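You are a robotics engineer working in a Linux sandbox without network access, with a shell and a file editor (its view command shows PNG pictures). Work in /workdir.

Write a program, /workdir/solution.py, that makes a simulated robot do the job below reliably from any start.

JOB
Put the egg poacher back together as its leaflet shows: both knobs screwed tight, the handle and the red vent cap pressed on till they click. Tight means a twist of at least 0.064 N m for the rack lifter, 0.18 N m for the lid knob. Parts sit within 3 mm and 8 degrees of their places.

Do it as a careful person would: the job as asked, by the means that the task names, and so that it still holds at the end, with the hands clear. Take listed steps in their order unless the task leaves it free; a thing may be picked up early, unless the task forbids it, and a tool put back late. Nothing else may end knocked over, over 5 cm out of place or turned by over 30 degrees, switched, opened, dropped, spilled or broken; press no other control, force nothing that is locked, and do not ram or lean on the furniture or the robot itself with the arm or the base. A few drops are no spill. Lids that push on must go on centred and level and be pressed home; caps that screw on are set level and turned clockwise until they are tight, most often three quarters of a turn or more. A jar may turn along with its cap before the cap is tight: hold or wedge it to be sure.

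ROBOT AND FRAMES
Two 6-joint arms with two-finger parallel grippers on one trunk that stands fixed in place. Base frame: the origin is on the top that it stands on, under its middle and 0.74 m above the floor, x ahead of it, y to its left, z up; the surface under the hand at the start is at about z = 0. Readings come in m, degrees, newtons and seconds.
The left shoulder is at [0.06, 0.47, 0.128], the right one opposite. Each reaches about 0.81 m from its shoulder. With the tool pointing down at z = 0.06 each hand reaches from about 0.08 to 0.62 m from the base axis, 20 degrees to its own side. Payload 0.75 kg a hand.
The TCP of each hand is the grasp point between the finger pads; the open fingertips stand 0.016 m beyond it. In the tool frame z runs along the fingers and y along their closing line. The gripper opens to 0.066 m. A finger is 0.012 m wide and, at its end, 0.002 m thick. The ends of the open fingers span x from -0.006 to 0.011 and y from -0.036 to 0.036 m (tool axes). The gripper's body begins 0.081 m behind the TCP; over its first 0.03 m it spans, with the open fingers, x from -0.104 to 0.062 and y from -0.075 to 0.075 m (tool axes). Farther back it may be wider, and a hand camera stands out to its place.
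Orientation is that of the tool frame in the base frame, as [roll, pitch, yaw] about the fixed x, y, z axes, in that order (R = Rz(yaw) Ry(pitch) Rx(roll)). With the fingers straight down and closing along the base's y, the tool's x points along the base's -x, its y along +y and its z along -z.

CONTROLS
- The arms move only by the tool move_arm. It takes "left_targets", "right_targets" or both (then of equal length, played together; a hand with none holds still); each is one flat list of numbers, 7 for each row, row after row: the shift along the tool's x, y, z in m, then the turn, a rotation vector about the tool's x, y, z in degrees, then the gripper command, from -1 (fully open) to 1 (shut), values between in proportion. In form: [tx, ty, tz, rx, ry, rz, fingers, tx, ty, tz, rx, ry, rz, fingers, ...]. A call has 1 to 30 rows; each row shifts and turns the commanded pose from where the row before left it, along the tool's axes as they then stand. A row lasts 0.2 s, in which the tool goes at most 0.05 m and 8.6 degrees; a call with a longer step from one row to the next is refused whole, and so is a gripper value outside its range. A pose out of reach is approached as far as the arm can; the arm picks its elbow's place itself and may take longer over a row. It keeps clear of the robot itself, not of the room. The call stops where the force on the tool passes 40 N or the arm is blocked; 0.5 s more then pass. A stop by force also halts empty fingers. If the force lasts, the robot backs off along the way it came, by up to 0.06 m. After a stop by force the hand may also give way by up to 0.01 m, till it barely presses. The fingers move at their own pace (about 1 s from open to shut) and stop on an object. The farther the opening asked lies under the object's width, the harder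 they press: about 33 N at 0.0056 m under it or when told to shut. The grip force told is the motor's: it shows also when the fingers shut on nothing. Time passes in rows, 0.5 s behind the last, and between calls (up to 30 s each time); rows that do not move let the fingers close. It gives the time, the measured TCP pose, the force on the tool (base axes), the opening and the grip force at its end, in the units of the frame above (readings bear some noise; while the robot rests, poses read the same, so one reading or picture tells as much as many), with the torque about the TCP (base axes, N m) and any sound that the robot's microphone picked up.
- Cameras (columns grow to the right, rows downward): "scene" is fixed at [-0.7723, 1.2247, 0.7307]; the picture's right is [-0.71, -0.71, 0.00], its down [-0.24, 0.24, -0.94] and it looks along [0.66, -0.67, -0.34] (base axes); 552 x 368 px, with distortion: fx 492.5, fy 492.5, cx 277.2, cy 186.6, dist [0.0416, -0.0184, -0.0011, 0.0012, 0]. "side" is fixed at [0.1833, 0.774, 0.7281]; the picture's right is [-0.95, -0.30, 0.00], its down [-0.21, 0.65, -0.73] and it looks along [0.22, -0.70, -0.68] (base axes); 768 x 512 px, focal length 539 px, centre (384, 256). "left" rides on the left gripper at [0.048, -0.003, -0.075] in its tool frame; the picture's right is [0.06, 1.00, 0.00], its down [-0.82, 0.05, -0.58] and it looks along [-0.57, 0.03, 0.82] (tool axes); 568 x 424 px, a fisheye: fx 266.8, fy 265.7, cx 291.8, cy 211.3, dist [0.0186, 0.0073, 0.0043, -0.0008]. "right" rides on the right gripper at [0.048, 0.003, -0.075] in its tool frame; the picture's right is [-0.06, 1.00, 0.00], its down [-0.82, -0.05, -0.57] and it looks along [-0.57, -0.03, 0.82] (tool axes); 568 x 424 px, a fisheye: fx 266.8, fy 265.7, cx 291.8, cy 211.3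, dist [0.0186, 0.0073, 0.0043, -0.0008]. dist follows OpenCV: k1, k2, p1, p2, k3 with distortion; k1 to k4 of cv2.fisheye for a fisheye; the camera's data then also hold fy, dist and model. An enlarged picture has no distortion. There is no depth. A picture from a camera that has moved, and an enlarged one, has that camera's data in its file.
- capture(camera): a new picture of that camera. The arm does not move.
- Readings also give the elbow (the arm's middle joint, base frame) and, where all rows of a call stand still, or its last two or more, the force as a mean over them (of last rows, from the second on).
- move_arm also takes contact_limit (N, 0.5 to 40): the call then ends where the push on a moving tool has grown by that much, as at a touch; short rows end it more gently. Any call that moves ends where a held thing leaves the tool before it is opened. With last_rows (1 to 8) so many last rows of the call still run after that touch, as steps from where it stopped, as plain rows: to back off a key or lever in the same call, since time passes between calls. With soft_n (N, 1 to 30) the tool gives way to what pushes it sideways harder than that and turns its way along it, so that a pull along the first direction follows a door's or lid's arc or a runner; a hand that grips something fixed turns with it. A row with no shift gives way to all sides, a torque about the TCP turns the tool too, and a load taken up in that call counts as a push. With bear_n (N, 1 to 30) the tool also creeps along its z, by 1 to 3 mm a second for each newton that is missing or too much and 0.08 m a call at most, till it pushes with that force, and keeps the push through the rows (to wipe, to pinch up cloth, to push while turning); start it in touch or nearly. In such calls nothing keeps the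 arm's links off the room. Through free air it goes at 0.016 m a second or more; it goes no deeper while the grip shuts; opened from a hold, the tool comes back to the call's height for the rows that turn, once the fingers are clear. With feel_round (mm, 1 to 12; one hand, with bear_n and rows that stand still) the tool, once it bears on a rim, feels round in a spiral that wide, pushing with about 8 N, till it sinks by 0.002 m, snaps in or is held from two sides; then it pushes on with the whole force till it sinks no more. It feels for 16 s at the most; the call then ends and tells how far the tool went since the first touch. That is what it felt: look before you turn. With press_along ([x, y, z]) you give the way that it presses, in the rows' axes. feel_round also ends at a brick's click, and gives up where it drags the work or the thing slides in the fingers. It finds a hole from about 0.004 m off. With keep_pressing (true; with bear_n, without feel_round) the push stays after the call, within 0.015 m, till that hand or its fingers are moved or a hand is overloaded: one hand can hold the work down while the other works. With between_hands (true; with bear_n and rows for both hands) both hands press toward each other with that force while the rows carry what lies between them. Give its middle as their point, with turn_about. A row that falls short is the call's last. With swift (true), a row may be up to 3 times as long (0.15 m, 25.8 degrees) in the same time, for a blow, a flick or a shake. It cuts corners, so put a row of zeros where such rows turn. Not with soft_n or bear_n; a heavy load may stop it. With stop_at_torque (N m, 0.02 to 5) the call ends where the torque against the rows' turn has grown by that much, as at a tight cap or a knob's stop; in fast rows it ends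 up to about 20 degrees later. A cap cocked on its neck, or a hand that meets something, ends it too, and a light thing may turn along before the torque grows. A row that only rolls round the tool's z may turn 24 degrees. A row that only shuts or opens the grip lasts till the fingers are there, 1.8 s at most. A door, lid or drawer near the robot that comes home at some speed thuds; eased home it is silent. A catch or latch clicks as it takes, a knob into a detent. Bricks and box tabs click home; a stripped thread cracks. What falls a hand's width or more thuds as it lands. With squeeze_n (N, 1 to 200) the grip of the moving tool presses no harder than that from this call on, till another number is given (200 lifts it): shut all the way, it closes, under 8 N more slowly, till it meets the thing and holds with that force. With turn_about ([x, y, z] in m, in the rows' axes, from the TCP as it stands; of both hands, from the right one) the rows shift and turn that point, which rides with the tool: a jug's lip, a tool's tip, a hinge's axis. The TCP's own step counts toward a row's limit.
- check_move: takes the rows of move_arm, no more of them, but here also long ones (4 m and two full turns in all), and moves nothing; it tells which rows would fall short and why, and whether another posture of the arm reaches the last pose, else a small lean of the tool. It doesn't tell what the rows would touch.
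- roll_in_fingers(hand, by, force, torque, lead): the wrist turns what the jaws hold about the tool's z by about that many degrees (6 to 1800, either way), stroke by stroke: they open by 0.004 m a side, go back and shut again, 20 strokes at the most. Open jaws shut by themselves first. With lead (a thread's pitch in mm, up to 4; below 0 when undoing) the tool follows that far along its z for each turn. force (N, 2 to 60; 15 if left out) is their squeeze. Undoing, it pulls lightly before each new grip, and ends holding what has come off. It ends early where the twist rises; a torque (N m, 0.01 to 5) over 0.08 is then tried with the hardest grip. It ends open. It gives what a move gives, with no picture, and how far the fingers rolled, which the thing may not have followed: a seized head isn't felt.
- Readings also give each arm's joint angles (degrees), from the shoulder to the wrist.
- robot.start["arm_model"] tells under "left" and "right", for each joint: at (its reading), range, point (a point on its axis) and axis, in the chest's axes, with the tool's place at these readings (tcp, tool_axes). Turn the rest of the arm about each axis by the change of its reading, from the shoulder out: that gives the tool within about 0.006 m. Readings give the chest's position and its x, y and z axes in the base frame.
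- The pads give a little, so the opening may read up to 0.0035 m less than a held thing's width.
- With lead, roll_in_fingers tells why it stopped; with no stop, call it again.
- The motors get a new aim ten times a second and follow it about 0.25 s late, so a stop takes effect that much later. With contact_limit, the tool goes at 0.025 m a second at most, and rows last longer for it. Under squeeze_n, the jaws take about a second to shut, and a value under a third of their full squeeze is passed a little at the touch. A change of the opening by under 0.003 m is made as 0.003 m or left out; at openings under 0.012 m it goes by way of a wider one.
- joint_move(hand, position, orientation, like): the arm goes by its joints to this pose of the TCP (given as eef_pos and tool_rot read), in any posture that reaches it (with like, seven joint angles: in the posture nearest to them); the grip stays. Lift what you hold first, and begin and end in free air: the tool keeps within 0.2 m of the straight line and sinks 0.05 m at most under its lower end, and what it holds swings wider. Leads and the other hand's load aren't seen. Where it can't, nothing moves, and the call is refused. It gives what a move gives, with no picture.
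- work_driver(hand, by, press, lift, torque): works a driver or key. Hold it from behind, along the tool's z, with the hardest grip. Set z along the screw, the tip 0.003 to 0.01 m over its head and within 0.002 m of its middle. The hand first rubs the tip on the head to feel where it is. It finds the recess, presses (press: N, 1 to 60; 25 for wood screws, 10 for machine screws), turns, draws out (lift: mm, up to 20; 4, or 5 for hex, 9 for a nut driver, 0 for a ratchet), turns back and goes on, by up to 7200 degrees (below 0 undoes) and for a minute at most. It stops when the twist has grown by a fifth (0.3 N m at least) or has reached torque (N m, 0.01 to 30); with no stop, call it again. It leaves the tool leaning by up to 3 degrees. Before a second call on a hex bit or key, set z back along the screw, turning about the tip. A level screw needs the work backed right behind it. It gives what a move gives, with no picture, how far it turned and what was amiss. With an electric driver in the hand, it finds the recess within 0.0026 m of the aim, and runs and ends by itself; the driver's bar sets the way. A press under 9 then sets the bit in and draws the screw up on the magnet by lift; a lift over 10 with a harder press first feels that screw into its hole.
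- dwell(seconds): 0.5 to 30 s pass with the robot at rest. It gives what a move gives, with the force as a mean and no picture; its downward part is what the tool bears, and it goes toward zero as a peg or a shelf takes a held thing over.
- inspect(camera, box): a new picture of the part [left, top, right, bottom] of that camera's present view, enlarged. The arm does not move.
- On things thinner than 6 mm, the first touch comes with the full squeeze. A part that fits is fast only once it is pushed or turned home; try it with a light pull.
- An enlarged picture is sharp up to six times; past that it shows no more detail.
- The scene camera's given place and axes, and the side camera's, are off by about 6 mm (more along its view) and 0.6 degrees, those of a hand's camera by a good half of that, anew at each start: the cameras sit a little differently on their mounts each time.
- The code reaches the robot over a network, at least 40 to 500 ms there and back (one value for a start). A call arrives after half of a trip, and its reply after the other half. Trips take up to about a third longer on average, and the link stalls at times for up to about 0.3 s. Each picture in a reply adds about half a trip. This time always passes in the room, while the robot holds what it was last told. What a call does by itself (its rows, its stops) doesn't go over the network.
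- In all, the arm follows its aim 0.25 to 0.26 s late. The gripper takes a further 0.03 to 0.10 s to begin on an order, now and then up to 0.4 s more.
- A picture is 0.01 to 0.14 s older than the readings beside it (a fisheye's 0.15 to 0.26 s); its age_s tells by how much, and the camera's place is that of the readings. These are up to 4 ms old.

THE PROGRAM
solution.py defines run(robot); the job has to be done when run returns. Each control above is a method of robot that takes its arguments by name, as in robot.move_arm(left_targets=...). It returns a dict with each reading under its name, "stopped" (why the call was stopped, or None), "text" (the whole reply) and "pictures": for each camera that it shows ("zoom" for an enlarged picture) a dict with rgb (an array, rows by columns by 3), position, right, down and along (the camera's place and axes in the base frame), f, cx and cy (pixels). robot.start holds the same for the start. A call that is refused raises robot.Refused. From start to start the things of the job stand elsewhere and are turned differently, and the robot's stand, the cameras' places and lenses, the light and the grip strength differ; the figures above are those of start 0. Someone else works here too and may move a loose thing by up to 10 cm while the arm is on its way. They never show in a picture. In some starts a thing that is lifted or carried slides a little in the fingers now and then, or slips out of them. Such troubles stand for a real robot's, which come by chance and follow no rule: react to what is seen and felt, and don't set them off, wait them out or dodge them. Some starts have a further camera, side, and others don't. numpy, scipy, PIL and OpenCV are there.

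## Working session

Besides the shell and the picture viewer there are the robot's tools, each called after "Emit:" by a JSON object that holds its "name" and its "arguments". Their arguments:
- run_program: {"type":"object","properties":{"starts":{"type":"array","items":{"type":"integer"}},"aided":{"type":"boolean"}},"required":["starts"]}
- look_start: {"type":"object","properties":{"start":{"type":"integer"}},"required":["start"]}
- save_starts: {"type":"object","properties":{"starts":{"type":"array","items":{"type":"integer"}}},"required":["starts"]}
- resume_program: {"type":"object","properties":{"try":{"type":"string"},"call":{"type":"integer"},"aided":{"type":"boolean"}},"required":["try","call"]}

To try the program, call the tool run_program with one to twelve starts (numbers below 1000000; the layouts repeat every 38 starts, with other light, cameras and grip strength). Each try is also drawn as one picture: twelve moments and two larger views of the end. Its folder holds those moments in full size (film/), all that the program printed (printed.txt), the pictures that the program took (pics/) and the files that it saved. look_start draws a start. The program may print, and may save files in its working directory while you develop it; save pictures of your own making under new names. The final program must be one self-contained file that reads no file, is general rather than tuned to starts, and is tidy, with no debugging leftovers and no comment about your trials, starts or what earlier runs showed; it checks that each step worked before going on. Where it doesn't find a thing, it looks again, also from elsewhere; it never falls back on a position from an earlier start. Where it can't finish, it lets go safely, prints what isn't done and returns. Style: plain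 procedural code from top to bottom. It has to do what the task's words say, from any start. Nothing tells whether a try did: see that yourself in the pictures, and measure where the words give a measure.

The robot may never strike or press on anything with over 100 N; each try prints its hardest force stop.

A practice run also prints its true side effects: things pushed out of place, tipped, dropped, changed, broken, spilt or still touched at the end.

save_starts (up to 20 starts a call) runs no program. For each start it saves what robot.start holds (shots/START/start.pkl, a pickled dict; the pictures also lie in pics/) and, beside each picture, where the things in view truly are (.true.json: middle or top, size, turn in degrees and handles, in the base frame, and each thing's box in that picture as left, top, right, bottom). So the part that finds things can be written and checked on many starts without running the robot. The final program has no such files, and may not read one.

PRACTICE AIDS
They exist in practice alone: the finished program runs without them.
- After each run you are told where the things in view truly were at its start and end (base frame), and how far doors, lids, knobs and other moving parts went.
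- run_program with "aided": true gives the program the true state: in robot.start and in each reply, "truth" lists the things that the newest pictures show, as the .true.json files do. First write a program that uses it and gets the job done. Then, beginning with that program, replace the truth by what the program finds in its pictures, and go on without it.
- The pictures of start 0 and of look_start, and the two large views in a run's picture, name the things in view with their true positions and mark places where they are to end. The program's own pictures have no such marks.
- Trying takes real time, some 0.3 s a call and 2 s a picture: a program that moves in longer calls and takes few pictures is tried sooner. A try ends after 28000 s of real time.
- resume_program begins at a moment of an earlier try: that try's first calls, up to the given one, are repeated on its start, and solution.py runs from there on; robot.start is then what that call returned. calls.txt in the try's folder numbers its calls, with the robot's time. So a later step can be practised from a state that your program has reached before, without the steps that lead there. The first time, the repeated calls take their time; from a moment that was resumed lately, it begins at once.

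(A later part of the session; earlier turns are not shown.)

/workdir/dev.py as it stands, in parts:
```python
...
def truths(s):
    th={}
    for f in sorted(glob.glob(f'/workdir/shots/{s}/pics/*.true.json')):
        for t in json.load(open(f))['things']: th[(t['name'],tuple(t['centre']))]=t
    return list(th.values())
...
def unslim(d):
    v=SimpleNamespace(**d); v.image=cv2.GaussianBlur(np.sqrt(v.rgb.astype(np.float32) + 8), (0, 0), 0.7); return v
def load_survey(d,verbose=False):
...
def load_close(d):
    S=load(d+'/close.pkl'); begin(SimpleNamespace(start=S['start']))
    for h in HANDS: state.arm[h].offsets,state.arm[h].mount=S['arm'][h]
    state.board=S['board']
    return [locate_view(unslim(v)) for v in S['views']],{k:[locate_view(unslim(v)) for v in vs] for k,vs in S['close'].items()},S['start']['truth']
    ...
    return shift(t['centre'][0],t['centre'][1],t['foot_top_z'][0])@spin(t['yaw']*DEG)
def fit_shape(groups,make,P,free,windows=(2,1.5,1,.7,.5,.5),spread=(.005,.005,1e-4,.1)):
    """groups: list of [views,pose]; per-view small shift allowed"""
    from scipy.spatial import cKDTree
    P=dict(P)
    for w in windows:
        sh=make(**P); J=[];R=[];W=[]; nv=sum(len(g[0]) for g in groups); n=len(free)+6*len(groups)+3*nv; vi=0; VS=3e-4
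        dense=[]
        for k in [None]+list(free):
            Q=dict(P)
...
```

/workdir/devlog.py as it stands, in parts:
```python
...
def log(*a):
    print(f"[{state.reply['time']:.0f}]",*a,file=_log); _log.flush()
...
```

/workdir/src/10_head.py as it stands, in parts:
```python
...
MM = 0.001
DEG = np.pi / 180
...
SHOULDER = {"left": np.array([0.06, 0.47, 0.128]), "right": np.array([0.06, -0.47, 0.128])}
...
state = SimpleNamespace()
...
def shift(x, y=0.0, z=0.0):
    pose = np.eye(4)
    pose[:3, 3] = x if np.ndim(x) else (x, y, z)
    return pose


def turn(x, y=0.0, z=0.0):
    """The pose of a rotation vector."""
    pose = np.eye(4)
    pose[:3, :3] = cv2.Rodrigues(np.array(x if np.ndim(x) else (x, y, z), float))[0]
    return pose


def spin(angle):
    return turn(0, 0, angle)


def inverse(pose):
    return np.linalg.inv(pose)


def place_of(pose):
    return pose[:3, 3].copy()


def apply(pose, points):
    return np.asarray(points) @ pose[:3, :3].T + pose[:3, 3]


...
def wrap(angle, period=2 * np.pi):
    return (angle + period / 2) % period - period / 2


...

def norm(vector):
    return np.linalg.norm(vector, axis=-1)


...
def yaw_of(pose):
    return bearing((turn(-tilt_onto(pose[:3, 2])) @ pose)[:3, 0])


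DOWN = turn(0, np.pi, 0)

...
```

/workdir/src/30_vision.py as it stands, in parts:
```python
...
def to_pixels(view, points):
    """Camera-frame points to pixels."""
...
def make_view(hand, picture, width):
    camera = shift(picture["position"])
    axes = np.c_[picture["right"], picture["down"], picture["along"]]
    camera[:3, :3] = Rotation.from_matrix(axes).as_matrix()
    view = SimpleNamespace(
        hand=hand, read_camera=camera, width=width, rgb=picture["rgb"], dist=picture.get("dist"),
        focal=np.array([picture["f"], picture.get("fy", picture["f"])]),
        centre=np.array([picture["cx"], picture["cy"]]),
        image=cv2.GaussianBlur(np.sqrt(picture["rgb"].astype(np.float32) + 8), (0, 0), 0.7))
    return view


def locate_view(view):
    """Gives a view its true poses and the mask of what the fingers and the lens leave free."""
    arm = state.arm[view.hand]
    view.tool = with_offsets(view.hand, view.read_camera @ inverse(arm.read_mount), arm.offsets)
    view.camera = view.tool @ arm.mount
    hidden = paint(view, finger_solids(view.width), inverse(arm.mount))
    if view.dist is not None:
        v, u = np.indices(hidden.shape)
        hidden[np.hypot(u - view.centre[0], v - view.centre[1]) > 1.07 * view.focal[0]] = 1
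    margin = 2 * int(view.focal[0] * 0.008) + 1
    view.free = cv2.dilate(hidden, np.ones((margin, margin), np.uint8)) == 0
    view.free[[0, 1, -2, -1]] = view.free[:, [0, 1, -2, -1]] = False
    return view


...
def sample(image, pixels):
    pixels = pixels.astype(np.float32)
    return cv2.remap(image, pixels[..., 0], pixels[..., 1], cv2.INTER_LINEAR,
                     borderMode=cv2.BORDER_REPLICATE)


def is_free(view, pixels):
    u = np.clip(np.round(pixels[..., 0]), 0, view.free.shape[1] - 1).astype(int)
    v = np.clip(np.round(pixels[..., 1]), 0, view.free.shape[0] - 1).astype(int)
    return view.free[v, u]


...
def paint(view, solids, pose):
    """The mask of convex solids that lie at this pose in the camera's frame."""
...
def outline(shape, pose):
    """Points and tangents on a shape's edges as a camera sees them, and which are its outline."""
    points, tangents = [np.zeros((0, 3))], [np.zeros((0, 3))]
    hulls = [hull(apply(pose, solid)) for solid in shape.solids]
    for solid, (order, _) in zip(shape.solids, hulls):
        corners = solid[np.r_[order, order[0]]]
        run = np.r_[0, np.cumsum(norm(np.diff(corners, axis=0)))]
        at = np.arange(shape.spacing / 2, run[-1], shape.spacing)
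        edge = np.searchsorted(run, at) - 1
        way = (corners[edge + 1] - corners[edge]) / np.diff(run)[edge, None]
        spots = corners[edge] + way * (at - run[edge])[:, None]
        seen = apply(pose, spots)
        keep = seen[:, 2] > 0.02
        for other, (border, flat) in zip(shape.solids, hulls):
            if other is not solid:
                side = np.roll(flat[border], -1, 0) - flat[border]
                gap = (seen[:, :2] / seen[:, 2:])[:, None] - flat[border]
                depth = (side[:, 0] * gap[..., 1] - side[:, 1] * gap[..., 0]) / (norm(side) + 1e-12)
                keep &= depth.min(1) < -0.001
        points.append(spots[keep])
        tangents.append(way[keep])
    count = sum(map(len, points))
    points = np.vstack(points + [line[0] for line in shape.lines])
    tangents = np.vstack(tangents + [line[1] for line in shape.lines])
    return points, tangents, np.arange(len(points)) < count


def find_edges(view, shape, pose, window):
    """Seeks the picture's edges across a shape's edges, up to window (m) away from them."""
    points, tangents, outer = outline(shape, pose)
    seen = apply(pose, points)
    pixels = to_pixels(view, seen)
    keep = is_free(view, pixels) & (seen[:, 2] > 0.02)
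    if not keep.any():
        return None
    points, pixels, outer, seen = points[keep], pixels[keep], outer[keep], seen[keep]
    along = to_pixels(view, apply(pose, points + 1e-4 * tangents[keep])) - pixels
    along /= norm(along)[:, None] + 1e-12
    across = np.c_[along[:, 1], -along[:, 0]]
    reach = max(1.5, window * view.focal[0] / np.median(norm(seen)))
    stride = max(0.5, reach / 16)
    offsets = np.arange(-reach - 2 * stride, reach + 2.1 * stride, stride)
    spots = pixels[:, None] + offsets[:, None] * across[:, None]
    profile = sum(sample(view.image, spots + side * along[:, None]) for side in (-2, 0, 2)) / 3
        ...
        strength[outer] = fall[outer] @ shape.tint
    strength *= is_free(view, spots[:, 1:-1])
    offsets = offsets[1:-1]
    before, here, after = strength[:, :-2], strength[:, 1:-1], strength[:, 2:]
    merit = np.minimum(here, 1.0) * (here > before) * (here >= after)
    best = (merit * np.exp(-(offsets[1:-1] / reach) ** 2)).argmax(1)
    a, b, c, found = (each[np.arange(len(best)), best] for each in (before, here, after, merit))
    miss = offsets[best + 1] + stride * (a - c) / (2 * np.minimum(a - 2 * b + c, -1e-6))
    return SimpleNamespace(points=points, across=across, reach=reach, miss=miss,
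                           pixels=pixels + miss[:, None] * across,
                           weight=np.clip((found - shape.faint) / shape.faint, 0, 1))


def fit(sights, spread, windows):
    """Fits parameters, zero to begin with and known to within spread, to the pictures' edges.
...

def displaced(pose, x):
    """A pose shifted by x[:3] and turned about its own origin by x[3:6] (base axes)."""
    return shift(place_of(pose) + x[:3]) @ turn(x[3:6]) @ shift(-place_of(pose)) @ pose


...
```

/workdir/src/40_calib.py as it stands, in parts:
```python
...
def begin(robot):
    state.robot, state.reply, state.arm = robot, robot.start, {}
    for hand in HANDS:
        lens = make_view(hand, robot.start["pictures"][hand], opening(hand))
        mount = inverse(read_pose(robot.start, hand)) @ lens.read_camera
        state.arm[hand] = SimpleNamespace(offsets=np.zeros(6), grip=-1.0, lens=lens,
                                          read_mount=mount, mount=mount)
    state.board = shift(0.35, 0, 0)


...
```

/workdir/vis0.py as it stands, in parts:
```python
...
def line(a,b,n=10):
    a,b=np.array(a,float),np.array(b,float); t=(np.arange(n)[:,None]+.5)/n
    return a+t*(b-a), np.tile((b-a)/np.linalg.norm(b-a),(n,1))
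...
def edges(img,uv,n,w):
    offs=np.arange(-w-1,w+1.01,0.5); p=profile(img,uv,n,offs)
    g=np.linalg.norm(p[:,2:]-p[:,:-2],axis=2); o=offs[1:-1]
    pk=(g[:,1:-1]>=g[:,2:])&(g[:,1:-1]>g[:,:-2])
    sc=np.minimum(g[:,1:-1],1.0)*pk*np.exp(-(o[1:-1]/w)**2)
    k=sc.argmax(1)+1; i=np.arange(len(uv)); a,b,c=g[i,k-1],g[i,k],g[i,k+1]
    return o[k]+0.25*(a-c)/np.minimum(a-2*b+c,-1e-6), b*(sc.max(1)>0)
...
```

```bash
cd /workdir; mkdir -p old; cp -r src old/src_ctx2; cp devlog.py dev.py old/
cat > src/25_shapes.py <<'EOF'
# ---------------------------------------------------------------- what things look like (in mm)

DARK = -np.ones(3) / np.sqrt(3)
REDDISH = np.array([1.0, -1.0, 0.0])
TEAL = np.array([-1.0, 0.5, 0.5])
ANY_YAW = np.arange(24) * 15 * DEG


def round_solid(*rings, sides=36, at=(0, 0)):
    """The convex solid round circles given as (radius, height)."""
    angle = np.arange(sides) * 2 * np.pi / sides
    return MM * np.vstack([np.c_[at[0] + r * np.cos(angle), at[1] + r * np.sin(angle),
                                 np.full(sides, z)] for r, z in rings])


def box_solid(xs, ys, zs):
    return MM * np.array([(x, y, z) for x in xs for y in ys for z in zs], float)


def rounded_box(x, y, z, radius):
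    corners = []
    for up in np.linspace(0, np.pi / 2, 4):
        for side in np.linspace(0, np.pi / 2, 4):
            a, b, c = radius * (1 - np.r_[np.cos(up) * heading(side)[:2], np.sin(up)])
            corners.append(box_solid((a - x, x - a), (b - y, y - b), (c, z - c)))
    return np.vstack(corners)


def circle(radius, height, count, at=(0, 0), facing=1):
    """An edge as points and tangents, and whether it shows from above (1) or below (-1)."""
    angle = np.arange(count) * 2 * np.pi / count
    return (round_solid((radius, height), sides=count, at=at),
            np.c_[-np.sin(angle), np.cos(angle), np.zeros(count)], facing)


def polyline(corners, spacing, facing=1):
    points, tangents = [], []
    for a, b in zip(np.array(corners[:-1], float), np.array(corners[1:], float)):
        count = max(1, round(norm(b - a) / spacing))
        points += [a + (b - a) * (k + 0.5) / count for k in range(count)]
        tangents += [(b - a) / norm(b - a)] * count
    return MM * np.array(points), np.array(tangents), facing


def make_shape(solids=(), lines=(), tint=None, spacing=1.0, faint=0.12):
    """Convex solids that give the outline, further edges, and the colour inside the outline."""
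    return SimpleNamespace(solids=solids, lines=lines, tint=tint, spacing=spacing * MM, faint=faint)


def finger_solids(width):
    tip = [(9.0, -0.1, 16), (9.0, 1.6, 16), (-1.2, -0.1, 16), (-1.2, 1.6, 16),
           (19.7, 27, -40), (19.7, 0, -40), (-23, 0, -40), (-23, 27, -40)]
    root = box_solid((-45, 21), (6, 70), (-62, -27))
    return [(solid + [0, width / 2, 0]) * [1, side, 1]
            for solid in (MM * np.array(tip), root) for side in (1, -1)]


def fingertip_shape(width):
    corners = np.array([(13.9, 13.3, -10), (8.95, 1.53, 16), (8.95, -0.13, 16), (-1.15, -0.13, 16),
                        (-10.25, 2.44, -10)]) + [0, width / MM / 2, 0]
    return make_shape(lines=[polyline(corners * [1, side, 1], 1.0, 0) for side in (1, -1)], faint=0.2)


BOARD_TOP = 0.012
BOARD = make_shape([box_solid((-175, 175), (-440, 440), (0, 12))], tint=REDDISH, spacing=8, faint=0.06)
HOLES = [(35.35 * a, 35.35 * b) for a, b in ((1, 1), (-1, 1), (-1, -1), (1, -1))]

# A part's frame has its origin at its foot, on its axis.
SHAPES = {
    "pan": make_shape(lines=[circle(98, 58, 200), circle(95, 58, 200)]),
    "rack": make_shape([round_solid((3, 8), (3, 18), (2.1, 19))], [circle(92.8, 8, 200)], spacing=0.5),
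    "lid": make_shape([round_solid((3, 23), (3, 39), (2.1, 40))],
                      [circle(99.1, 9, 200), circle(88.1, 11, 200)], spacing=0.5),
    "cup": make_shape([round_solid((21, 0), (29, 25.7), sides=48), round_solid((34.6, 25.7), (34.6, 27), sides=60)],
                      [circle(28.3, 27, 100)], TEAL, 1.5),
    "handle": make_shape([rounded_box(74.4, 11.8, 17.6, 3.8)], tint=DARK, spacing=1.5),
    "lifter": make_shape([round_solid((6.9, 0), (6.9, 12)), round_solid((10.4, 12), (10.4, 22), (9, 24.3))],
                         tint=DARK, spacing=0.7),
    "knob": make_shape([round_solid((10.5, 0), (10.5, 11)),
                        round_solid((10.5, 11), (18.6, 16.6), (18.6, 25.8), (15.7, 29.3))], tint=DARK),
    "guard": make_shape([round_solid((22, 0), (22, 8), sides=60)], [circle(3.6, 8, 24)], DARK),
    "cap": make_shape([round_solid((7.4, 0), (7.4, 14.4))], [circle(3.2, 0, 30, facing=-1)], REDDISH, 0.7),
}

# What shows how a part is turned about its axis.
KEYS = {
    "pan": make_shape([box_solid((110, 126), (-2.5, 2.5), (36, 48))],
                      [polyline([(101, -12, 35.6), (131, -12, 35.6), (131, 12, 35.6), (101, 12, 35.6)], 0.7)]),
    "rack": make_shape(lines=[circle(30.6, 8, 80, at) for at in HOLES]),
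    "lid": make_shape([round_solid((3, 24.6), (3, 31), (2, 32.5), at=(0, 46))], [circle(6, 24.6, 50, (0, 46))],
                      spacing=0.5),
    "cup": make_shape([box_solid((30.6, 33.5), (-7, 7), (27, 43))]),
    "handle": make_shape(lines=[polyline([(x, y, 17.6) for x, y in ((-69, -3), (-52, -3), (-52, 3), (-69, 3), (-69, -3))], 0.7),
                                circle(3.8, 17.6, 34, (61.6, 0))]),
}
KEY_YAWS = {"pan": np.arange(0, 360, 2.5), "rack": np.arange(0, 90, 5), "lid": np.arange(0, 360, 4),
            "cup": np.arange(0, 360, 8), "handle": np.array([0, 180])}
LAYERS = {kind: [shape] + [KEYS[kind]] if kind in KEYS else [shape] for kind, shape in SHAPES.items()}

# The room that a part takes, as convex solids.
BULK = {kind: [solid for shape in shapes for solid in shape.solids] for kind, shapes in LAYERS.items()}
BULK["pan"] += [round_solid((96, 0), (96, 2)), box_solid((98, 131), (-12, 12), (30, 36))]
BULK["pan"] += [apply(spin(yaw), box_solid((95, 98), (-13, 13), (0, 58))) for yaw in ANY_YAW]
BULK["rack"] += [round_solid((93, 0), (93, 8))]
BULK["lid"] += [round_solid((r, 0), (r, z)) for r, z in ((99, 11), (80, 16), (65, 20), (50, 22))]
POINTS = {kind: np.vstack(solids) for kind, solids in BULK.items()}
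MIDDLE = {kind: np.array([0, 0, solids[0][:, 2].max() if kind == "pan" else POINTS[kind][:, 2].max() / 2])
          for kind, solids in BULK.items()}
RADIUS = {kind: norm(POINTS[kind] - MIDDLE[kind]).max() for kind in BULK}


# ---------------------------------------------------------------- the things on the table

CELL = 0.002
CORNER = np.array([-0.15, -0.65])


def make_thing(kind, pose):
    """A part; its base is the part that it has been fitted to."""
    return SimpleNamespace(kind=kind, pose=pose, base=None)


def the(kind):
    return next(thing for thing in state.things if thing.kind == kind)


def loose(kind=None):
    return [thing for thing in state.things
            if thing.base is None and thing.kind != "pan" and kind in (None, thing.kind)]


def fitted_to(base):
    return [thing for thing in state.things if thing.base is base]


def middle_of(thing):
    return apply(thing.pose, MIDDLE[thing.kind])


def set_pose(thing, pose):
    """Notes where a part is now; what is fitted to it goes along."""
    for other in fitted_to(thing):
        set_pose(other, pose @ inverse(thing.pose) @ other.pose)
    thing.pose = pose


def cells_of(points):
    return (np.asarray(points)[..., :2] - CORNER) / CELL


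def height_map(without=None, margin=0.0, extra=()):
    """How high the board, the robot's feet, the leaflets and the parts stand, widened by the margin."""
    heights = np.zeros((650, 450), np.float32)
    solids = [apply(thing.pose, solid) for thing in [*state.things, *extra]
              if thing is not without and thing is not state.load for solid in BULK[thing.kind]]
    solids += [round_solid((42, 100)), round_solid((20, 900)), apply(state.board, BOARD.solids[0])]
    solids += [round_solid((95, 60), at=place[:2] / MM) for place in SHOULDER.values()]
    solids += [apply(state.board, box_solid((x, 500), (-500, 500), (2 * (x - 185),))) for x in range(200, 320, 10)]
    for solid in sorted(solids, key=lambda solid: solid[:, 2].max()):
        border = cv2.convexHull(np.round(cells_of(solid)).astype(np.int32))
        cv2.fillConvexPoly(heights, border, float(solid[:, 2].max()))
    return cv2.dilate(heights, disc(margin / CELL))


def disc(radius):
    size = 2 * round(radius) + 1
    return cv2.getStructuringElement(cv2.MORPH_ELLIPSE, (size, size))


def height_at(heights, points):
    u, v = np.moveaxis(np.round(cells_of(points)).astype(int), -1, 0)
    return heights[np.clip(v, 0, heights.shape[0] - 1), np.clip(u, 0, heights.shape[1] - 1)]


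def in_sight(heights, eye, points):
    """Which points nothing hides from this eye."""
    way = (eye - points) / norm(eye - points)[:, None]
    steps = MM * np.r_[4:40:3, 40:120:5][:, None]
    ray = points[:, None] + steps * way[:, None]
    return (ray[..., 2] > height_at(heights, ray) - 1.5 * MM).all(1)


EOF
python3 - <<'EOF'
import re
p='/workdir/src/10_head.py'; s=open(p).read()
s=s.replace('''def norm(vector):''','''def heading(angle):
    return np.array([np.cos(angle), np.sin(angle), 0.0])


def norm(vector):''')
s=s.replace('''DOWN = turn(0, np.pi, 0)''','''def levelled(pose):
    return shift(place_of(pose)) @ spin(yaw_of(pose))


DOWN = turn(0, np.pi, 0)''')
open(p,'w').write(s)
p='/workdir/src/30_vision.py'; s=open(p).read()
s=s.replace('''    view = SimpleNamespace(
        hand=hand,''','''    return SimpleNamespace(
        hand=hand, heights=None,''').replace('''(0, 0), 0.7))
    return view
''','''(0, 0), 0.7))
''')
s=s.replace('''    hidden = paint(view, finger_solids(view.width), inverse(arm.mount))
''','''    hidden = paint(view, finger_solids(view.width), inverse(arm.mount))
''')
s=s.replace('''    points = np.vstack(points + [line[0] for line in shape.lines])
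    tangents = np.vstack(tangents + [line[1] for line in shape.lines])
''','''    eye = place_of(inverse(pose))
    lines = [line for line in shape.lines if line[2] * (eye[2] - line[0][0, 2]) >= 0]
    points = np.vstack(points + [line[0] for line in lines])
    tangents = np.vstack(tangents + [line[1] for line in lines])
''')
s=s.replace('''    if not keep.any():
        return None
''','''    if view.heights is not None:
        keep &= in_sight(view.heights, place_of(view.camera), apply(view.camera, seen))
    if not keep.any():
        return None
''')
i=s.index('def displaced(')
s=s[:i]+'''def displaced(pose, x, about):
    """A pose shifted by x[:3] and turned about a point by x[3:6] (base axes)."""
    return shift(about + x[:3]) @ turn(x[3:6]) @ shift(-about) @ pose


def windows_from(widest, narrowest=0.7 * MM):
    count = int(np.log(widest / narrowest) / np.log(1.5)) + 2
    return np.geomspace(widest, narrowest, count)


def screened(views, thing):
    """The views that show a part, knowing what the other parts hide of it."""
    heights = height_map(thing)
    points = apply(thing.pose, POINTS[thing.kind][::7])
    views = [SimpleNamespace(**{**vars(view), "heights": heights}) for view in views
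             if is_free(view, to_pixels(view, apply(inverse(view.camera), points))).mean() > 0.15]
    return views


def refit(thing, views, side=5 * MM, height=1 * MM, tilt=0.3 * DEG, yaw=4 * DEG):
    """Refines a part's pose, which is known that well; returns the share of its edges found."""
    members = [thing] + [other for other in fitted_to(thing) if other.kind not in ("rack", "lid")]
    layers = [(view, shape, inverse(view.camera), member.pose) for member in members
              for view in screened(views, member) for shape in LAYERS[member.kind]]
    about = middle_of(thing)

    def sights(x):
        change = displaced(np.eye(4), x, about)
        return [(view, shape, camera @ change @ pose) for view, shape, camera, pose in layers]

    x, share = fit(sights, [side, side, height, tilt, tilt, yaw], windows_from(2.2 * side))
    set_pose(thing, displaced(thing.pose, x, about))
    return share


'''
open(p,'w').write(s)
p='/workdir/src/40_calib.py'; s=open(p).read()
s=s.replace('''    state.board = shift(0.35, 0, 0)
''','''    state.board, state.things, state.load, state.working = shift(0.35, 0, 0), [], None, None
''')
open(p,'w').write(s)
EOF
cat > src/45_find.py <<'EOF'
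# ---------------------------------------------------------------- finding the parts

STEP = 0.003
GRID = np.stack(np.meshgrid(np.arange(-0.03, 0.6, STEP), np.arange(-0.6, 0.6, STEP), [0.0]), -1)[:, :, 0]
# Where a part is sought: the height of a level cut through it, and its radius there (mm).
CUTS = {"pan": (58, 96.5), "lid": (10, 99), "rack": (8, 93), "cup": (25, 34), "cap": (8, 7.5),
        "handle": (10, 12), "guard": (6, 22), "knob": (20, 18.5), "lifter": (15, 10)}
STEEL = ("pan", "lid", "rack")


def colour_match(view, kind):
    """How much each pixel has the colour of this kind of part, from 0 to 1."""
    rgb = cv2.GaussianBlur(view.rgb.astype(np.float32), (0, 0), 0.8) + 3
    red, green, blue = np.moveaxis(rgb, -1, 0)
    teal = np.clip(((green + blue) / (2 * red) - 1.2) / 0.2, 0, 1)
    if kind == "cup":
        return teal
    if kind == "cap":
        return np.clip((red / green - 1.7) / 0.4, 0, 1)
    light = rgb.max(2)
    ground = cv2.morphologyEx(light, cv2.MORPH_CLOSE, np.ones((71, 71), np.uint8))
    return np.clip((np.log(ground / light) - 0.5) / 0.35, 0, 1) * (1 - teal)


def edge_ways(image):
    """Each pixel's edge as a complex number: its strength, up to 1, and twice its direction."""
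    slope = cv2.Sobel(image, cv2.CV_32F, 1, 0) + 1j * cv2.Sobel(image, cv2.CV_32F, 0, 1)
    square = (slope ** 2).sum(2)
    return square / (abs(square) + 6)


def seen_from_above(views, kind, heights, level):
    """What the views show, on average, on a cut at these heights over the table, and where they do."""
    points = GRID.copy()
    points[..., 2] = level
    total, count = 0, np.zeros(GRID.shape[:2], np.float32)
    for view in views:
        eye = place_of(view.camera)
        pixels = to_pixels(view, apply(inverse(view.camera), points))
        shown = is_free(view, pixels) & (norm(points - eye) < 2.2 * (eye[2] - level))
        shown[shown] = in_sight(heights, eye, points[shown])
        if kind in STEEL:
            shown = cv2.erode(shown.astype(np.uint8), disc(1)) > 0
            total = total + shown * edge_ways(sample(view.image, pixels))
        else:
            total = total + shown * sample(colour_match(view, kind), pixels)
        count += shown
    return total / np.maximum(count, 1), (count > 0).astype(np.float32)


def mean_under(kernel, values, known):
    total = cv2.filter2D(values.astype(np.float32), -1, kernel.astype(np.float32))
    weight = cv2.filter2D(known, -1, abs(kernel).astype(np.float32))
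    return total / np.maximum(weight, 0.6 * abs(kernel).sum())


def candidates(kind, views, without=None, count=3):
    """The likeliest upright poses of such a part, each with a score up to 1."""
    cut, radius = MM * np.array(CUTS[kind])
    heights = height_map(without)
    support = np.full(GRID.shape[:2], BOARD_TOP) if kind in STEEL else height_at(heights, GRID)
    values, known = seen_from_above(views, kind, heights, support + cut)
    for thing in state.things:
        if thing is not without and thing.kind not in STEEL and kind not in STEEL:
            corners = (apply(thing.pose, POINTS[thing.kind]) - GRID[0, 0])[:, :2] / STEP
            border = cv2.convexHull(np.round(corners).astype(np.int32))
            cv2.fillConvexPoly(known, border, 0)
            cv2.polylines(known, [border], True, 0, 3)
    spot = STEP * (np.arange(-36, 37) + 1j * np.arange(-36, 37)[:, None])
    yaws, scores = ANY_YAW[:12] if kind == "handle" else [0], []
    for yaw in yaws:
        if kind in STEEL:
            ring = np.exp(-((abs(spot) - radius) / (2.5 * MM)) ** 2)
            way = np.exp(2j * np.angle(spot))
            scores.append(0.64 * (mean_under(ring * way.real, values.real, known)
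                                  + mean_under(ring * way.imag, values.imag, known)))
        else:
            local = spot * np.exp(-1j * yaw)
            half = 0.063 * (kind == "handle")
            beyond = abs(local - np.clip(local.real, -half, half)) - radius
            scores.append(mean_under(1.0 * (beyond < 0), values * known, known)
                          - mean_under(1.0 * (abs(beyond - 6 * MM) < 3 * MM), values * known, known))
    score, found = np.max(scores, 0) * (support < 0.1), []
    for _ in range(count):
        at = np.unravel_index(score.argmax(), score.shape)
        yaw = yaws[np.argmax([each[at] for each in scores])]
        found.append((score[at], shift(GRID[at] + [0, 0, support[at]]) @ spin(yaw)))
        score[norm(GRID - GRID[at]) < min(2 * radius, 0.04)] = 0
    return found


def agreement(views, shape, pose, window):
    """How well the pictures bear out a shape's edges at this pose, from 0 to 1."""
    found = [find_edges(view, shape, inverse(view.camera) @ pose, window) for view in views]
    hits = [edges.weight * np.exp(-(edges.miss / edges.reach) ** 2) for edges in found if edges]
    return sum(each.sum() for each in hits) / max(sum(map(len, hits)), 25)


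def fit_shape(views, shape, pose, about, spread, windows):
    """A shape's refined pose; spread is how well its x, y, z, tilt and yaw are known."""
    side, height, tilt, yaw = spread
    x, _ = fit(lambda x: [(v, shape, inverse(v.camera) @ displaced(pose, x, about)) for v in views],
               [side, side, height, tilt, tilt, yaw], windows)
    return displaced(pose, x, about)


def find_yaw(thing, views):
    """Turns a part's pose about its axis till its key feature agrees with the pictures."""
    key, views = KEYS[thing.kind], screened(views, thing)
    poses = [thing.pose @ spin(yaw * DEG) for yaw in KEY_YAWS[thing.kind]]
    scores = [agreement(views, key, pose, 2.5 * MM) for pose in poses]
    trials = []
    for k in np.argsort(scores)[-5:]:
        x, _ = fit(lambda x: [(v, key, inverse(v.camera) @ poses[k] @ shift(x[1:]) @ spin(x[0])) for v in views],
                   [3 * DEG, 0.5 * MM, 0.5 * MM, 0.5 * MM], windows_from(3 * MM))
        trials.append((agreement(views, key, poses[k] @ shift(x[1:]) @ spin(x[0]), 0.8 * MM), poses[k] @ spin(x[0])))
    score, pose = max(trials, key=lambda trial: trial[0])
    set_pose(thing, pose)
    return score


def best_candidate(kind, views):
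    """The candidate whose outline agrees best with the wide pictures, and how well it does."""
    trials = []
    for score, pose in candidates(kind, views):
        thing = make_thing(kind, pose)
        shown = screened(views, thing)
        thing.pose = fit_shape(shown, SHAPES[kind], pose, middle_of(thing),
                               (4 * MM, 1 * MM, 0.3 * DEG, 6 * DEG), windows_from(7 * MM, 2 * MM))
        trials.append((score + agreement(shown, SHAPES[kind], thing.pose, 2 * MM), thing))
    return max(trials, key=lambda trial: trial[0])


def find_all(views):
    """Finds all parts in the survey's pictures, the large and plain ones first."""
    state.things = []
    for kinds in (["pan"], ["rack", "lid"], *[["cup"]] * 4, ["cap"], ["handle"], ["guard", "knob", "lifter"]):
        kinds = list(kinds)
        while kinds:
            score, thing = max((best_candidate(kind, views) for kind in kinds), key=lambda trial: trial[0])
            kinds.remove(thing.kind)
            state.things.append(thing)
            if thing.kind in ("pan", "cup"):
                find_yaw(thing, views)


EOF
mv src/50_plan.py src/60_handle.py old/; ./build.sh
python3 - <<'EOF'
p='/workdir/dev.py'; s=open(p).read()
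s=s.replace("v=SimpleNamespace(**d);","v=SimpleNamespace(**{**d,'heights':None});")
s=s[:s.index('def fit_shape(')]
s+='''def truth_list(tr):
    b=[t for t in tr if t['name']=='poacher board'][0]
    off=state.board@inverse(shift(b['centre'][0],b['centre'][1],0)@spin((b['yaw']+90)*DEG)); out=[]
    for t in tr:
        k=t['name'].split()[-1]
        if k in SHAPES: out.append((k,off@shift(t['centre'][0],t['centre'][1],t['foot_top_z'][0])@spin(t['yaw']*DEG+(np.pi/2 if k=='cup' else 0))@shift(-.016 if k=='pan' else 0),t['tilt']))
    return out
def surveys():
    for s in (0,2,9,14): yield s,load_survey(f'runs/011_start{s}')[0]
    for s in (20,27): yield s,load_close(f'runs/012_start{s}')[0]
'''
open(p,'w').write(s)
EOF
cat > tmp/d1.py <<'EOF'
from dev import *
_b=core.best_candidate
def bc(kind,views):
    t=time.time(); c=candidates(kind,views); r=_b(kind,views); print('     ',kind,[round(float(s),2) for s,_ in c],round(r[0],2),place_of(r[1].pose)/MM,round(time.time()-t,1)); return r
if len(sys.argv)>1: core.best_candidate=bc
for s,V in surveys():
    t=time.time(); find_all(V); T=truth_list(truths(s)); print('start',s,round(time.time()-t,1))
    for th in state.things:
        k,p,tilt=min([x for x in T if x[0]==th.kind],key=lambda x:norm(place_of(x[1])-place_of(th.pose)))
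        print('  ',k,(place_of(th.pose)-place_of(p))/MM,round(wrap(yaw_of(th.pose)-yaw_of(p))/DEG),tilt or '',end=';')
    print()
EOF
./py tmp/d1.py v
```

```text
      pan [0.76, 0.3, 0.3] 1.45 [400.07 -18.85  11.36] 1.2
      rack [0.72, 0.67, 0.57] 1.37 [ 272.11 -285.05   11.14] 1.4
      lid [0.7, 0.57, 0.49] 1.33 [402.51 217.75  11.46] 1.4
      lid [0.7, 0.57, 0.49] 1.33 [402.51 217.75  11.46] 1.4
      cup [0.91, 0.88, 0.83] 1.55 [227.46  77.33  10.94] 1.2
      cup [0.88, 0.83, 0.75] 1.53 [229.4  -25.79  11.18] 1.2
      cup [0.83, 0.75, 0.08] 1.5 [224.73 238.26  11.01] 1.2
      cup [0.75, 0.08, 0.08] 1.32 [245.04 402.52  10.14] 1.1
      cap [0.52, 0.05, 0.05] 0.97 [359.61 368.34  10.11] 1.1
      handle [0.43, 0.39, 0.37] 1.02 [ 483.96 -252.31   11.61] 1.7
      guard [0.85, 0.55, 0.48] 1.61 [ 80.7  123.48   0.25] 1.4
      knob [0.66, 0.54, 0.48] 1.13 [ 427.62 -213.46   12.01] 1.3
      lifter [0.7, 0.63, 0.59] 1.45 [ 170.51 -163.5    10.26] 1.3
      knob [0.54, 0.48, 0.47] 1.13 [ 427.62 -213.46   12.01] 1.3
      lifter [0.7, 0.63, 0.59] 1.45 [ 170.51 -163.5    10.26] 1.3
      knob [0.54, 0.48, 0.37] 1.13 [ 427.62 -213.46   12.01] 1.3
start 0 23.7
   pan [ 1.93 -1.44 -0.64] 0 ;   rack [ 2.11 -1.32 -0.86] 89 ;   lid [ 0.83  0.17 -0.54] 89 ;   cup [-0.47 -0.18 -1.06] -6 ;   cup [ 1.02 -1.29 -0.82] 1 ;   cup [-1.05  1.74 -0.99] -88 ;   cup [-2.61  2.12 -1.86] -137 ;   cap [ 1.13  0.53 -1.89] -8 ;   handle [ 2.78 -1.45 -0.39] -180 ;   guard [ 0.52 -0.82  0.25] 67 ;   lifter [-0.15 -3.31 -1.74] 139 ;   knob [3.24 0.09 0.01] 15 ;
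      pan [0.82, 0.37, 0.34] 1.59 [404.04   7.89  12.14] 1.0
      rack [0.71, 0.68, 0.54] 1.49 [ 262.11 -321.44   12.82] 1.2
      lid [0.83, 0.55, 0.49] 1.64 [411.78 243.51  12.29] 1.2
      rack [0.75, 0.71, 0.54] 1.49 [ 262.11 -321.44   12.82] 1.1
      cup [0.98, 0.93, 0.91] 1.85 [130.82  82.89  -1.87] 1.0
      cup [0.93, 0.91, 0.8] 1.78 [120.81 -71.13   0.16] 1.0
      cup [0.91, 0.8, 0.12] 1.69 [236.28 207.84  10.31] 1.1
      cup [0.8, 0.12, 0.05] 1.23 [160.62 340.53   1.09] 1.0
      cap [0.84, 0.25, 0.19] 1.48 [344.73 408.12  11.21] 1.0
      handle [0.63, 0.57, 0.57] 1.43 [ 477.38 -267.53   11.68] 1.6
      guard [0.91, 0.51, 0.41] 1.72 [202.92 -83.78  12.08] 1.3
      knob [0.61, 0.52, 0.45] 1.38 [ 487.32 -136.08   11.53] 1.3
      lifter [0.82, 0.58, 0.53] 1.59 [ 253.64 -135.42   11.59] 1.3
      knob [0.61, 0.45, 0.39] 1.38 [ 487.32 -136.08   11.53] 1.3
      lifter [0.82, 0.58, 0.53] 1.59 [ 253.64 -135.42   11.59] 1.3
      knob [0.61, 0.45, 0.39] 1.38 [ 487.32 -136.08   11.53] 1.3
start 2 21.1
   pan [-0.11 -0.91  0.14] 0 ;   lid [-0.13 -0.21  0.29] 91 ;   rack [-0.13  1.11  0.82] -136 ;   cup [-0.2  -1.13 -1.87] 0 ;   cup [ 0.61 -0.26  0.16] 47 ;   cup [-0.22 -0.95 -1.69] 2 ;   cup [2.6  0.81 8.09] -106 20;   cap [-1.12 -0.39 -0.79] 140 ;   handle [ 1.48  0.53 -0.32] -179 ;   guard [-0.13  0.06  0.08] 90 ;   lifter [ 0.19  0.02 -0.41] -177 ;   knob [-0.12  1.11 -0.47] 90 ;
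      pan [0.81, 0.38, 0.34] 1.6 [406.25 -36.91  12.54] 1.1
      rack [0.71, 0.71, 0.57] 1.5 [ 275.28 -300.66   12.61] 1.3
      lid [0.79, 0.56, 0.47] 1.61 [410.99 198.67  12.56] 1.3
      rack [0.76, 0.71, 0.57] 1.5 [ 275.28 -300.66   12.61] 1.3
      cup [0.94, 0.93, 0.92] 1.78 [130.99  -7.21   0.55] 1.2
      cup [0.93, 0.92, 0.78] 1.69 [236.48 -42.28  12.53] 1.2
      cup [0.93, 0.78, 0.06] 1.66 [236.53 160.83  12.35] 1.1
      cup [0.78, 0.06, 0.05] 1.49 [207.22 308.89  10.8 ] 1.1
      cap [0.86, 0.16, 0.15] 1.45 [287.24 354.58   9.8 ] 1.0
      handle [0.57, 0.52, 0.49] 1.37 [ 481.08 -314.     12.36] 1.7
      guard [0.92, 0.55, 0.37] 1.69 [ 206.12 -130.65   12.51] 1.4
      knob [0.64, 0.61, 0.41] 1.34 [ 424.01 -270.9    13.52] 1.4
      lifter [0.81, 0.55, 0.45] 1.5 [ 112.22 -178.6    -1.01] 1.3
      knob [0.61, 0.41, 0.32] 1.34 [ 424.01 -270.9    13.52] 1.3
      lifter [0.81, 0.55, 0.45] 1.5 [ 112.22 -178.6    -1.01] 1.3
      knob [0.61, 0.32, 0.29] 1.34 [ 424.01 -270.9    13.52] 1.3
start 9 22.8
   pan [ 0.04 -0.29  0.54] -1 ;   lid [-0.27  0.29  0.56] 89 ;   rack [-0.87  0.93  0.61] 90 ;   cup [0.78 0.36 0.55] -1 ;   cup [0.27 0.31 0.53] -2 ;   cup [ 0.28 -0.59  0.35] 0 ;   cup [-1.06 -0.53 -1.2 ] -1 ;   cap [-1.05  0.18 -2.2 ] 124 ;   handle [-0.07 -1.36  0.36] -180 ;   guard [-0.07  0.93  0.51] 89 ;   lifter [ 1.04  1.96 -1.01] 180 180;   knob [-1.15  0.73  1.52] -123 ;
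      pan [0.72, 0.35, 0.31] 1.31 [393.61  14.08  11.38] 1.1
      rack [0.64, 0.61, 0.54] 1.3 [ 266.36 -250.39   11.11] 1.2
      lid [0.68, 0.54, 0.47] 1.29 [412.63 338.44  10.99] 1.3
      lid [0.68, 0.54, 0.47] 1.29 [412.63 338.44  10.99] 1.3
      cup [0.91, 0.84, 0.84] 1.58 [111.75  87.73   0.35] 1.1
      cup [0.84, 0.84, 0.65] 1.42 [221.41 216.47   9.13] 1.1
      cup [0.84, 0.65, 0.14] 1.4 [222.95   8.82   8.79] 1.1
      cup [0.65, 0.14, 0.11] 1.08 [138.29 320.54   0.87] 1.1
      cap [0.37, 0.22, 0.21] 0.83 [269.49 468.9   -1.04] 1.0
      handle [0.67, 0.6, 0.55] 1.19 [ 464.69 -338.38   12.4 ] 1.6
      guard [0.89, 0.57, 0.49] 1.45 [ 80.35 -46.15   1.35] 1.3
      knob [0.69, 0.66, 0.4] 1.29 [ 401.73 -180.53   11.24] 1.3
      lifter [0.79, 0.66, 0.61] 1.46 [ 189.43 -132.5     9.95] 1.3
      guard [0.89, 0.57, 0.49] 1.45 [ 80.35 -46.15   1.35] 1.3
      knob [0.69, 0.66, 0.35] 1.29 [ 401.73 -180.53   11.24] 1.3
      knob [0.69, 0.35, 0.31] 1.29 [ 401.73 -180.53   11.24] 1.2
start 14 21.9
   pan [-1.16 -2.31 -0.62] 1 ;   rack [-0.5  -0.77 -0.89] 90 ;   lid [ 0.37  0.9  -1.01] 180 ;   cup [0.53 1.57 0.35] -12 ;   cup [-1.82  3.42 -2.87] 2 ;   cup [-1.88 -0.23 -3.21] 2 ;   cup [-5.11  2.12  8.87] 22 21;   cap [ 1.27  0.49 -1.04] 31 ;   handle [ 2.14 -1.29  0.4 ] -179 ;   lifter [-0.5  -1.27 -2.05] 171 ;   guard [ 2.1  -2.05  1.35] 65 ;   knob [ 0.4   0.03 -0.76] -108 ;
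      pan [0.85, 0.37, 0.33] 1.62 [414.41  15.27  13.18] 1.0
      rack [0.74, 0.69, 0.59] 1.59 [ 284.17 -247.52   12.97] 1.3
      lid [0.83, 0.61, 0.51] 1.67 [419.43 250.66  13.35] 1.4
      rack [0.74, 0.73, 0.59] 1.59 [ 284.17 -247.52   12.97] 1.3
      cup [0.94, 0.92, 0.91] 1.77 [244.52   9.93  12.14] 1.1
      cup [0.94, 0.91, 0.71] 1.75 [244.45 111.73  11.69] 1.1
      cup [0.91, 0.71, 0.09] 1.71 [220.26 246.53  12.21] 1.1
      cup [0.71, 0.09, 0.05] 1.42 [211.35 382.24  11.69] 1.1
      cap [0.78, 0.18, 0.07] 1.42 [410.16 387.2   11.54] 1.0
      handle [0.6, 0.58, 0.51] 1.49 [ 415.49 -294.49   12.91] 1.7
      guard [0.95, 0.58, 0.45] 1.82 [113.55  46.63   0.13] 1.3
      knob [0.72, 0.68, 0.59] 1.57 [ 428.68 -163.16   13.08] 1.3
      lifter [0.73, 0.67, 0.58] 1.54 [ 462.76 -267.75   12.9 ] 1.3
      knob [0.72, 0.68, 0.46] 1.57 [ 428.68 -163.16   13.08] 1.3
      lifter [0.73, 0.67, 0.58] 1.54 [ 462.76 -267.75   12.9 ] 1.3
      lifter [0.73, 0.67, 0.58] 1.54 [ 462.76 -267.75   12.9 ] 1.3
start 20 22.5
   pan [-0.61 -1.55  1.18] 0 ;   lid [-0.9  -1.15  1.35] 89 ;   rack [-0.5   0.48  0.97] 90 ;   cup [-0.48 -1.12  0.14] 3 ;   cup [-0.68 -1.32 -0.31] -1 ;   cup [-1.06 -1.55  0.21] -2 ;   cup [-2.14 -0.85 -0.31] -2 ;   cap [-1.34 -0.63 -0.46] 53 ;   handle [-0.12 -0.31  0.91] 180 ;   guard [-0.5  -1.59  0.13] 8 ;   knob [-1.1   0.03  1.08] 66 ;   lifter [-0.88  0.49  0.9 ] 106 ;
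      pan [0.84, 0.36, 0.3] 1.59 [397.46  15.67  10.9 ] 1.1
      rack [0.79, 0.74, 0.58] 1.63 [ 268.14 -249.45   12.04] 1.3
      lid [0.77, 0.6, 0.5] 1.57 [401.77 251.39  12.  ] 1.4
      lid [0.77, 0.6, 0.5] 1.57 [401.77 251.39  12.  ] 1.4
      cup [0.92, 0.88, 0.85] 1.77 [113.15 102.12   0.26] 1.1
      cup [0.88, 0.85, 0.75] 1.65 [227.03   8.44  10.02] 1.2
      cup [0.85, 0.75, 0.08] 1.54 [226.93 213.43  11.58] 1.1
      cup [0.75, 0.08, 0.05] 1.42 [130.26 322.4    1.9 ] 1.0
      cap [0.73, 0.26, 0.11] 1.35 [430.56 384.59  10.91] 1.1
      handle [0.63, 0.57, 0.56] 1.15 [ 413.08 -229.58   11.83] 1.7
      guard [0.92, 0.58, 0.48] 1.78 [197.21 -80.67  12.  ] 1.4
      knob [0.68, 0.58, 0.45] 1.49 [ 478.86 -206.02   12.3 ] 1.3
      lifter [0.82, 0.62, 0.55] 1.59 [ 257.61 -109.17   13.15] 1.3
      knob [0.68, 0.45, 0.36] 1.49 [ 478.86 -206.02   12.3 ] 1.3
      lifter [0.82, 0.62, 0.55] 1.59 [ 257.61 -109.17   13.15] 1.4
      knob [0.68, 0.45, 0.33] 1.49 [ 478.86 -206.02   12.3 ] 1.3
start 27 22.9
   pan [-0.01 -0.26 -1.1 ] 0 ;   rack [-0.46  0.18  0.04] 91 ;   lid [ 0.31  0.44 -0.  ] 90 ;   cup [0.05 0.41 0.26] 0 ;   cup [-0.46 -0.76 -1.98] 2 ;   cup [ 0.31  0.23 -0.42] 1 ;   cup [ 1.11 -0.38  1.9 ] -1 ;   cap [ 0.67  0.52 -1.09] -108 ;   handle [-2.43 -0.58 -0.17] -174 ;   guard [-0.67 -0.75  0.  ] 89 ;   lifter [-0.39  0.5   1.15] 89 ;   knob [-0.56 -0.29  0.3 ] 48 ;
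```

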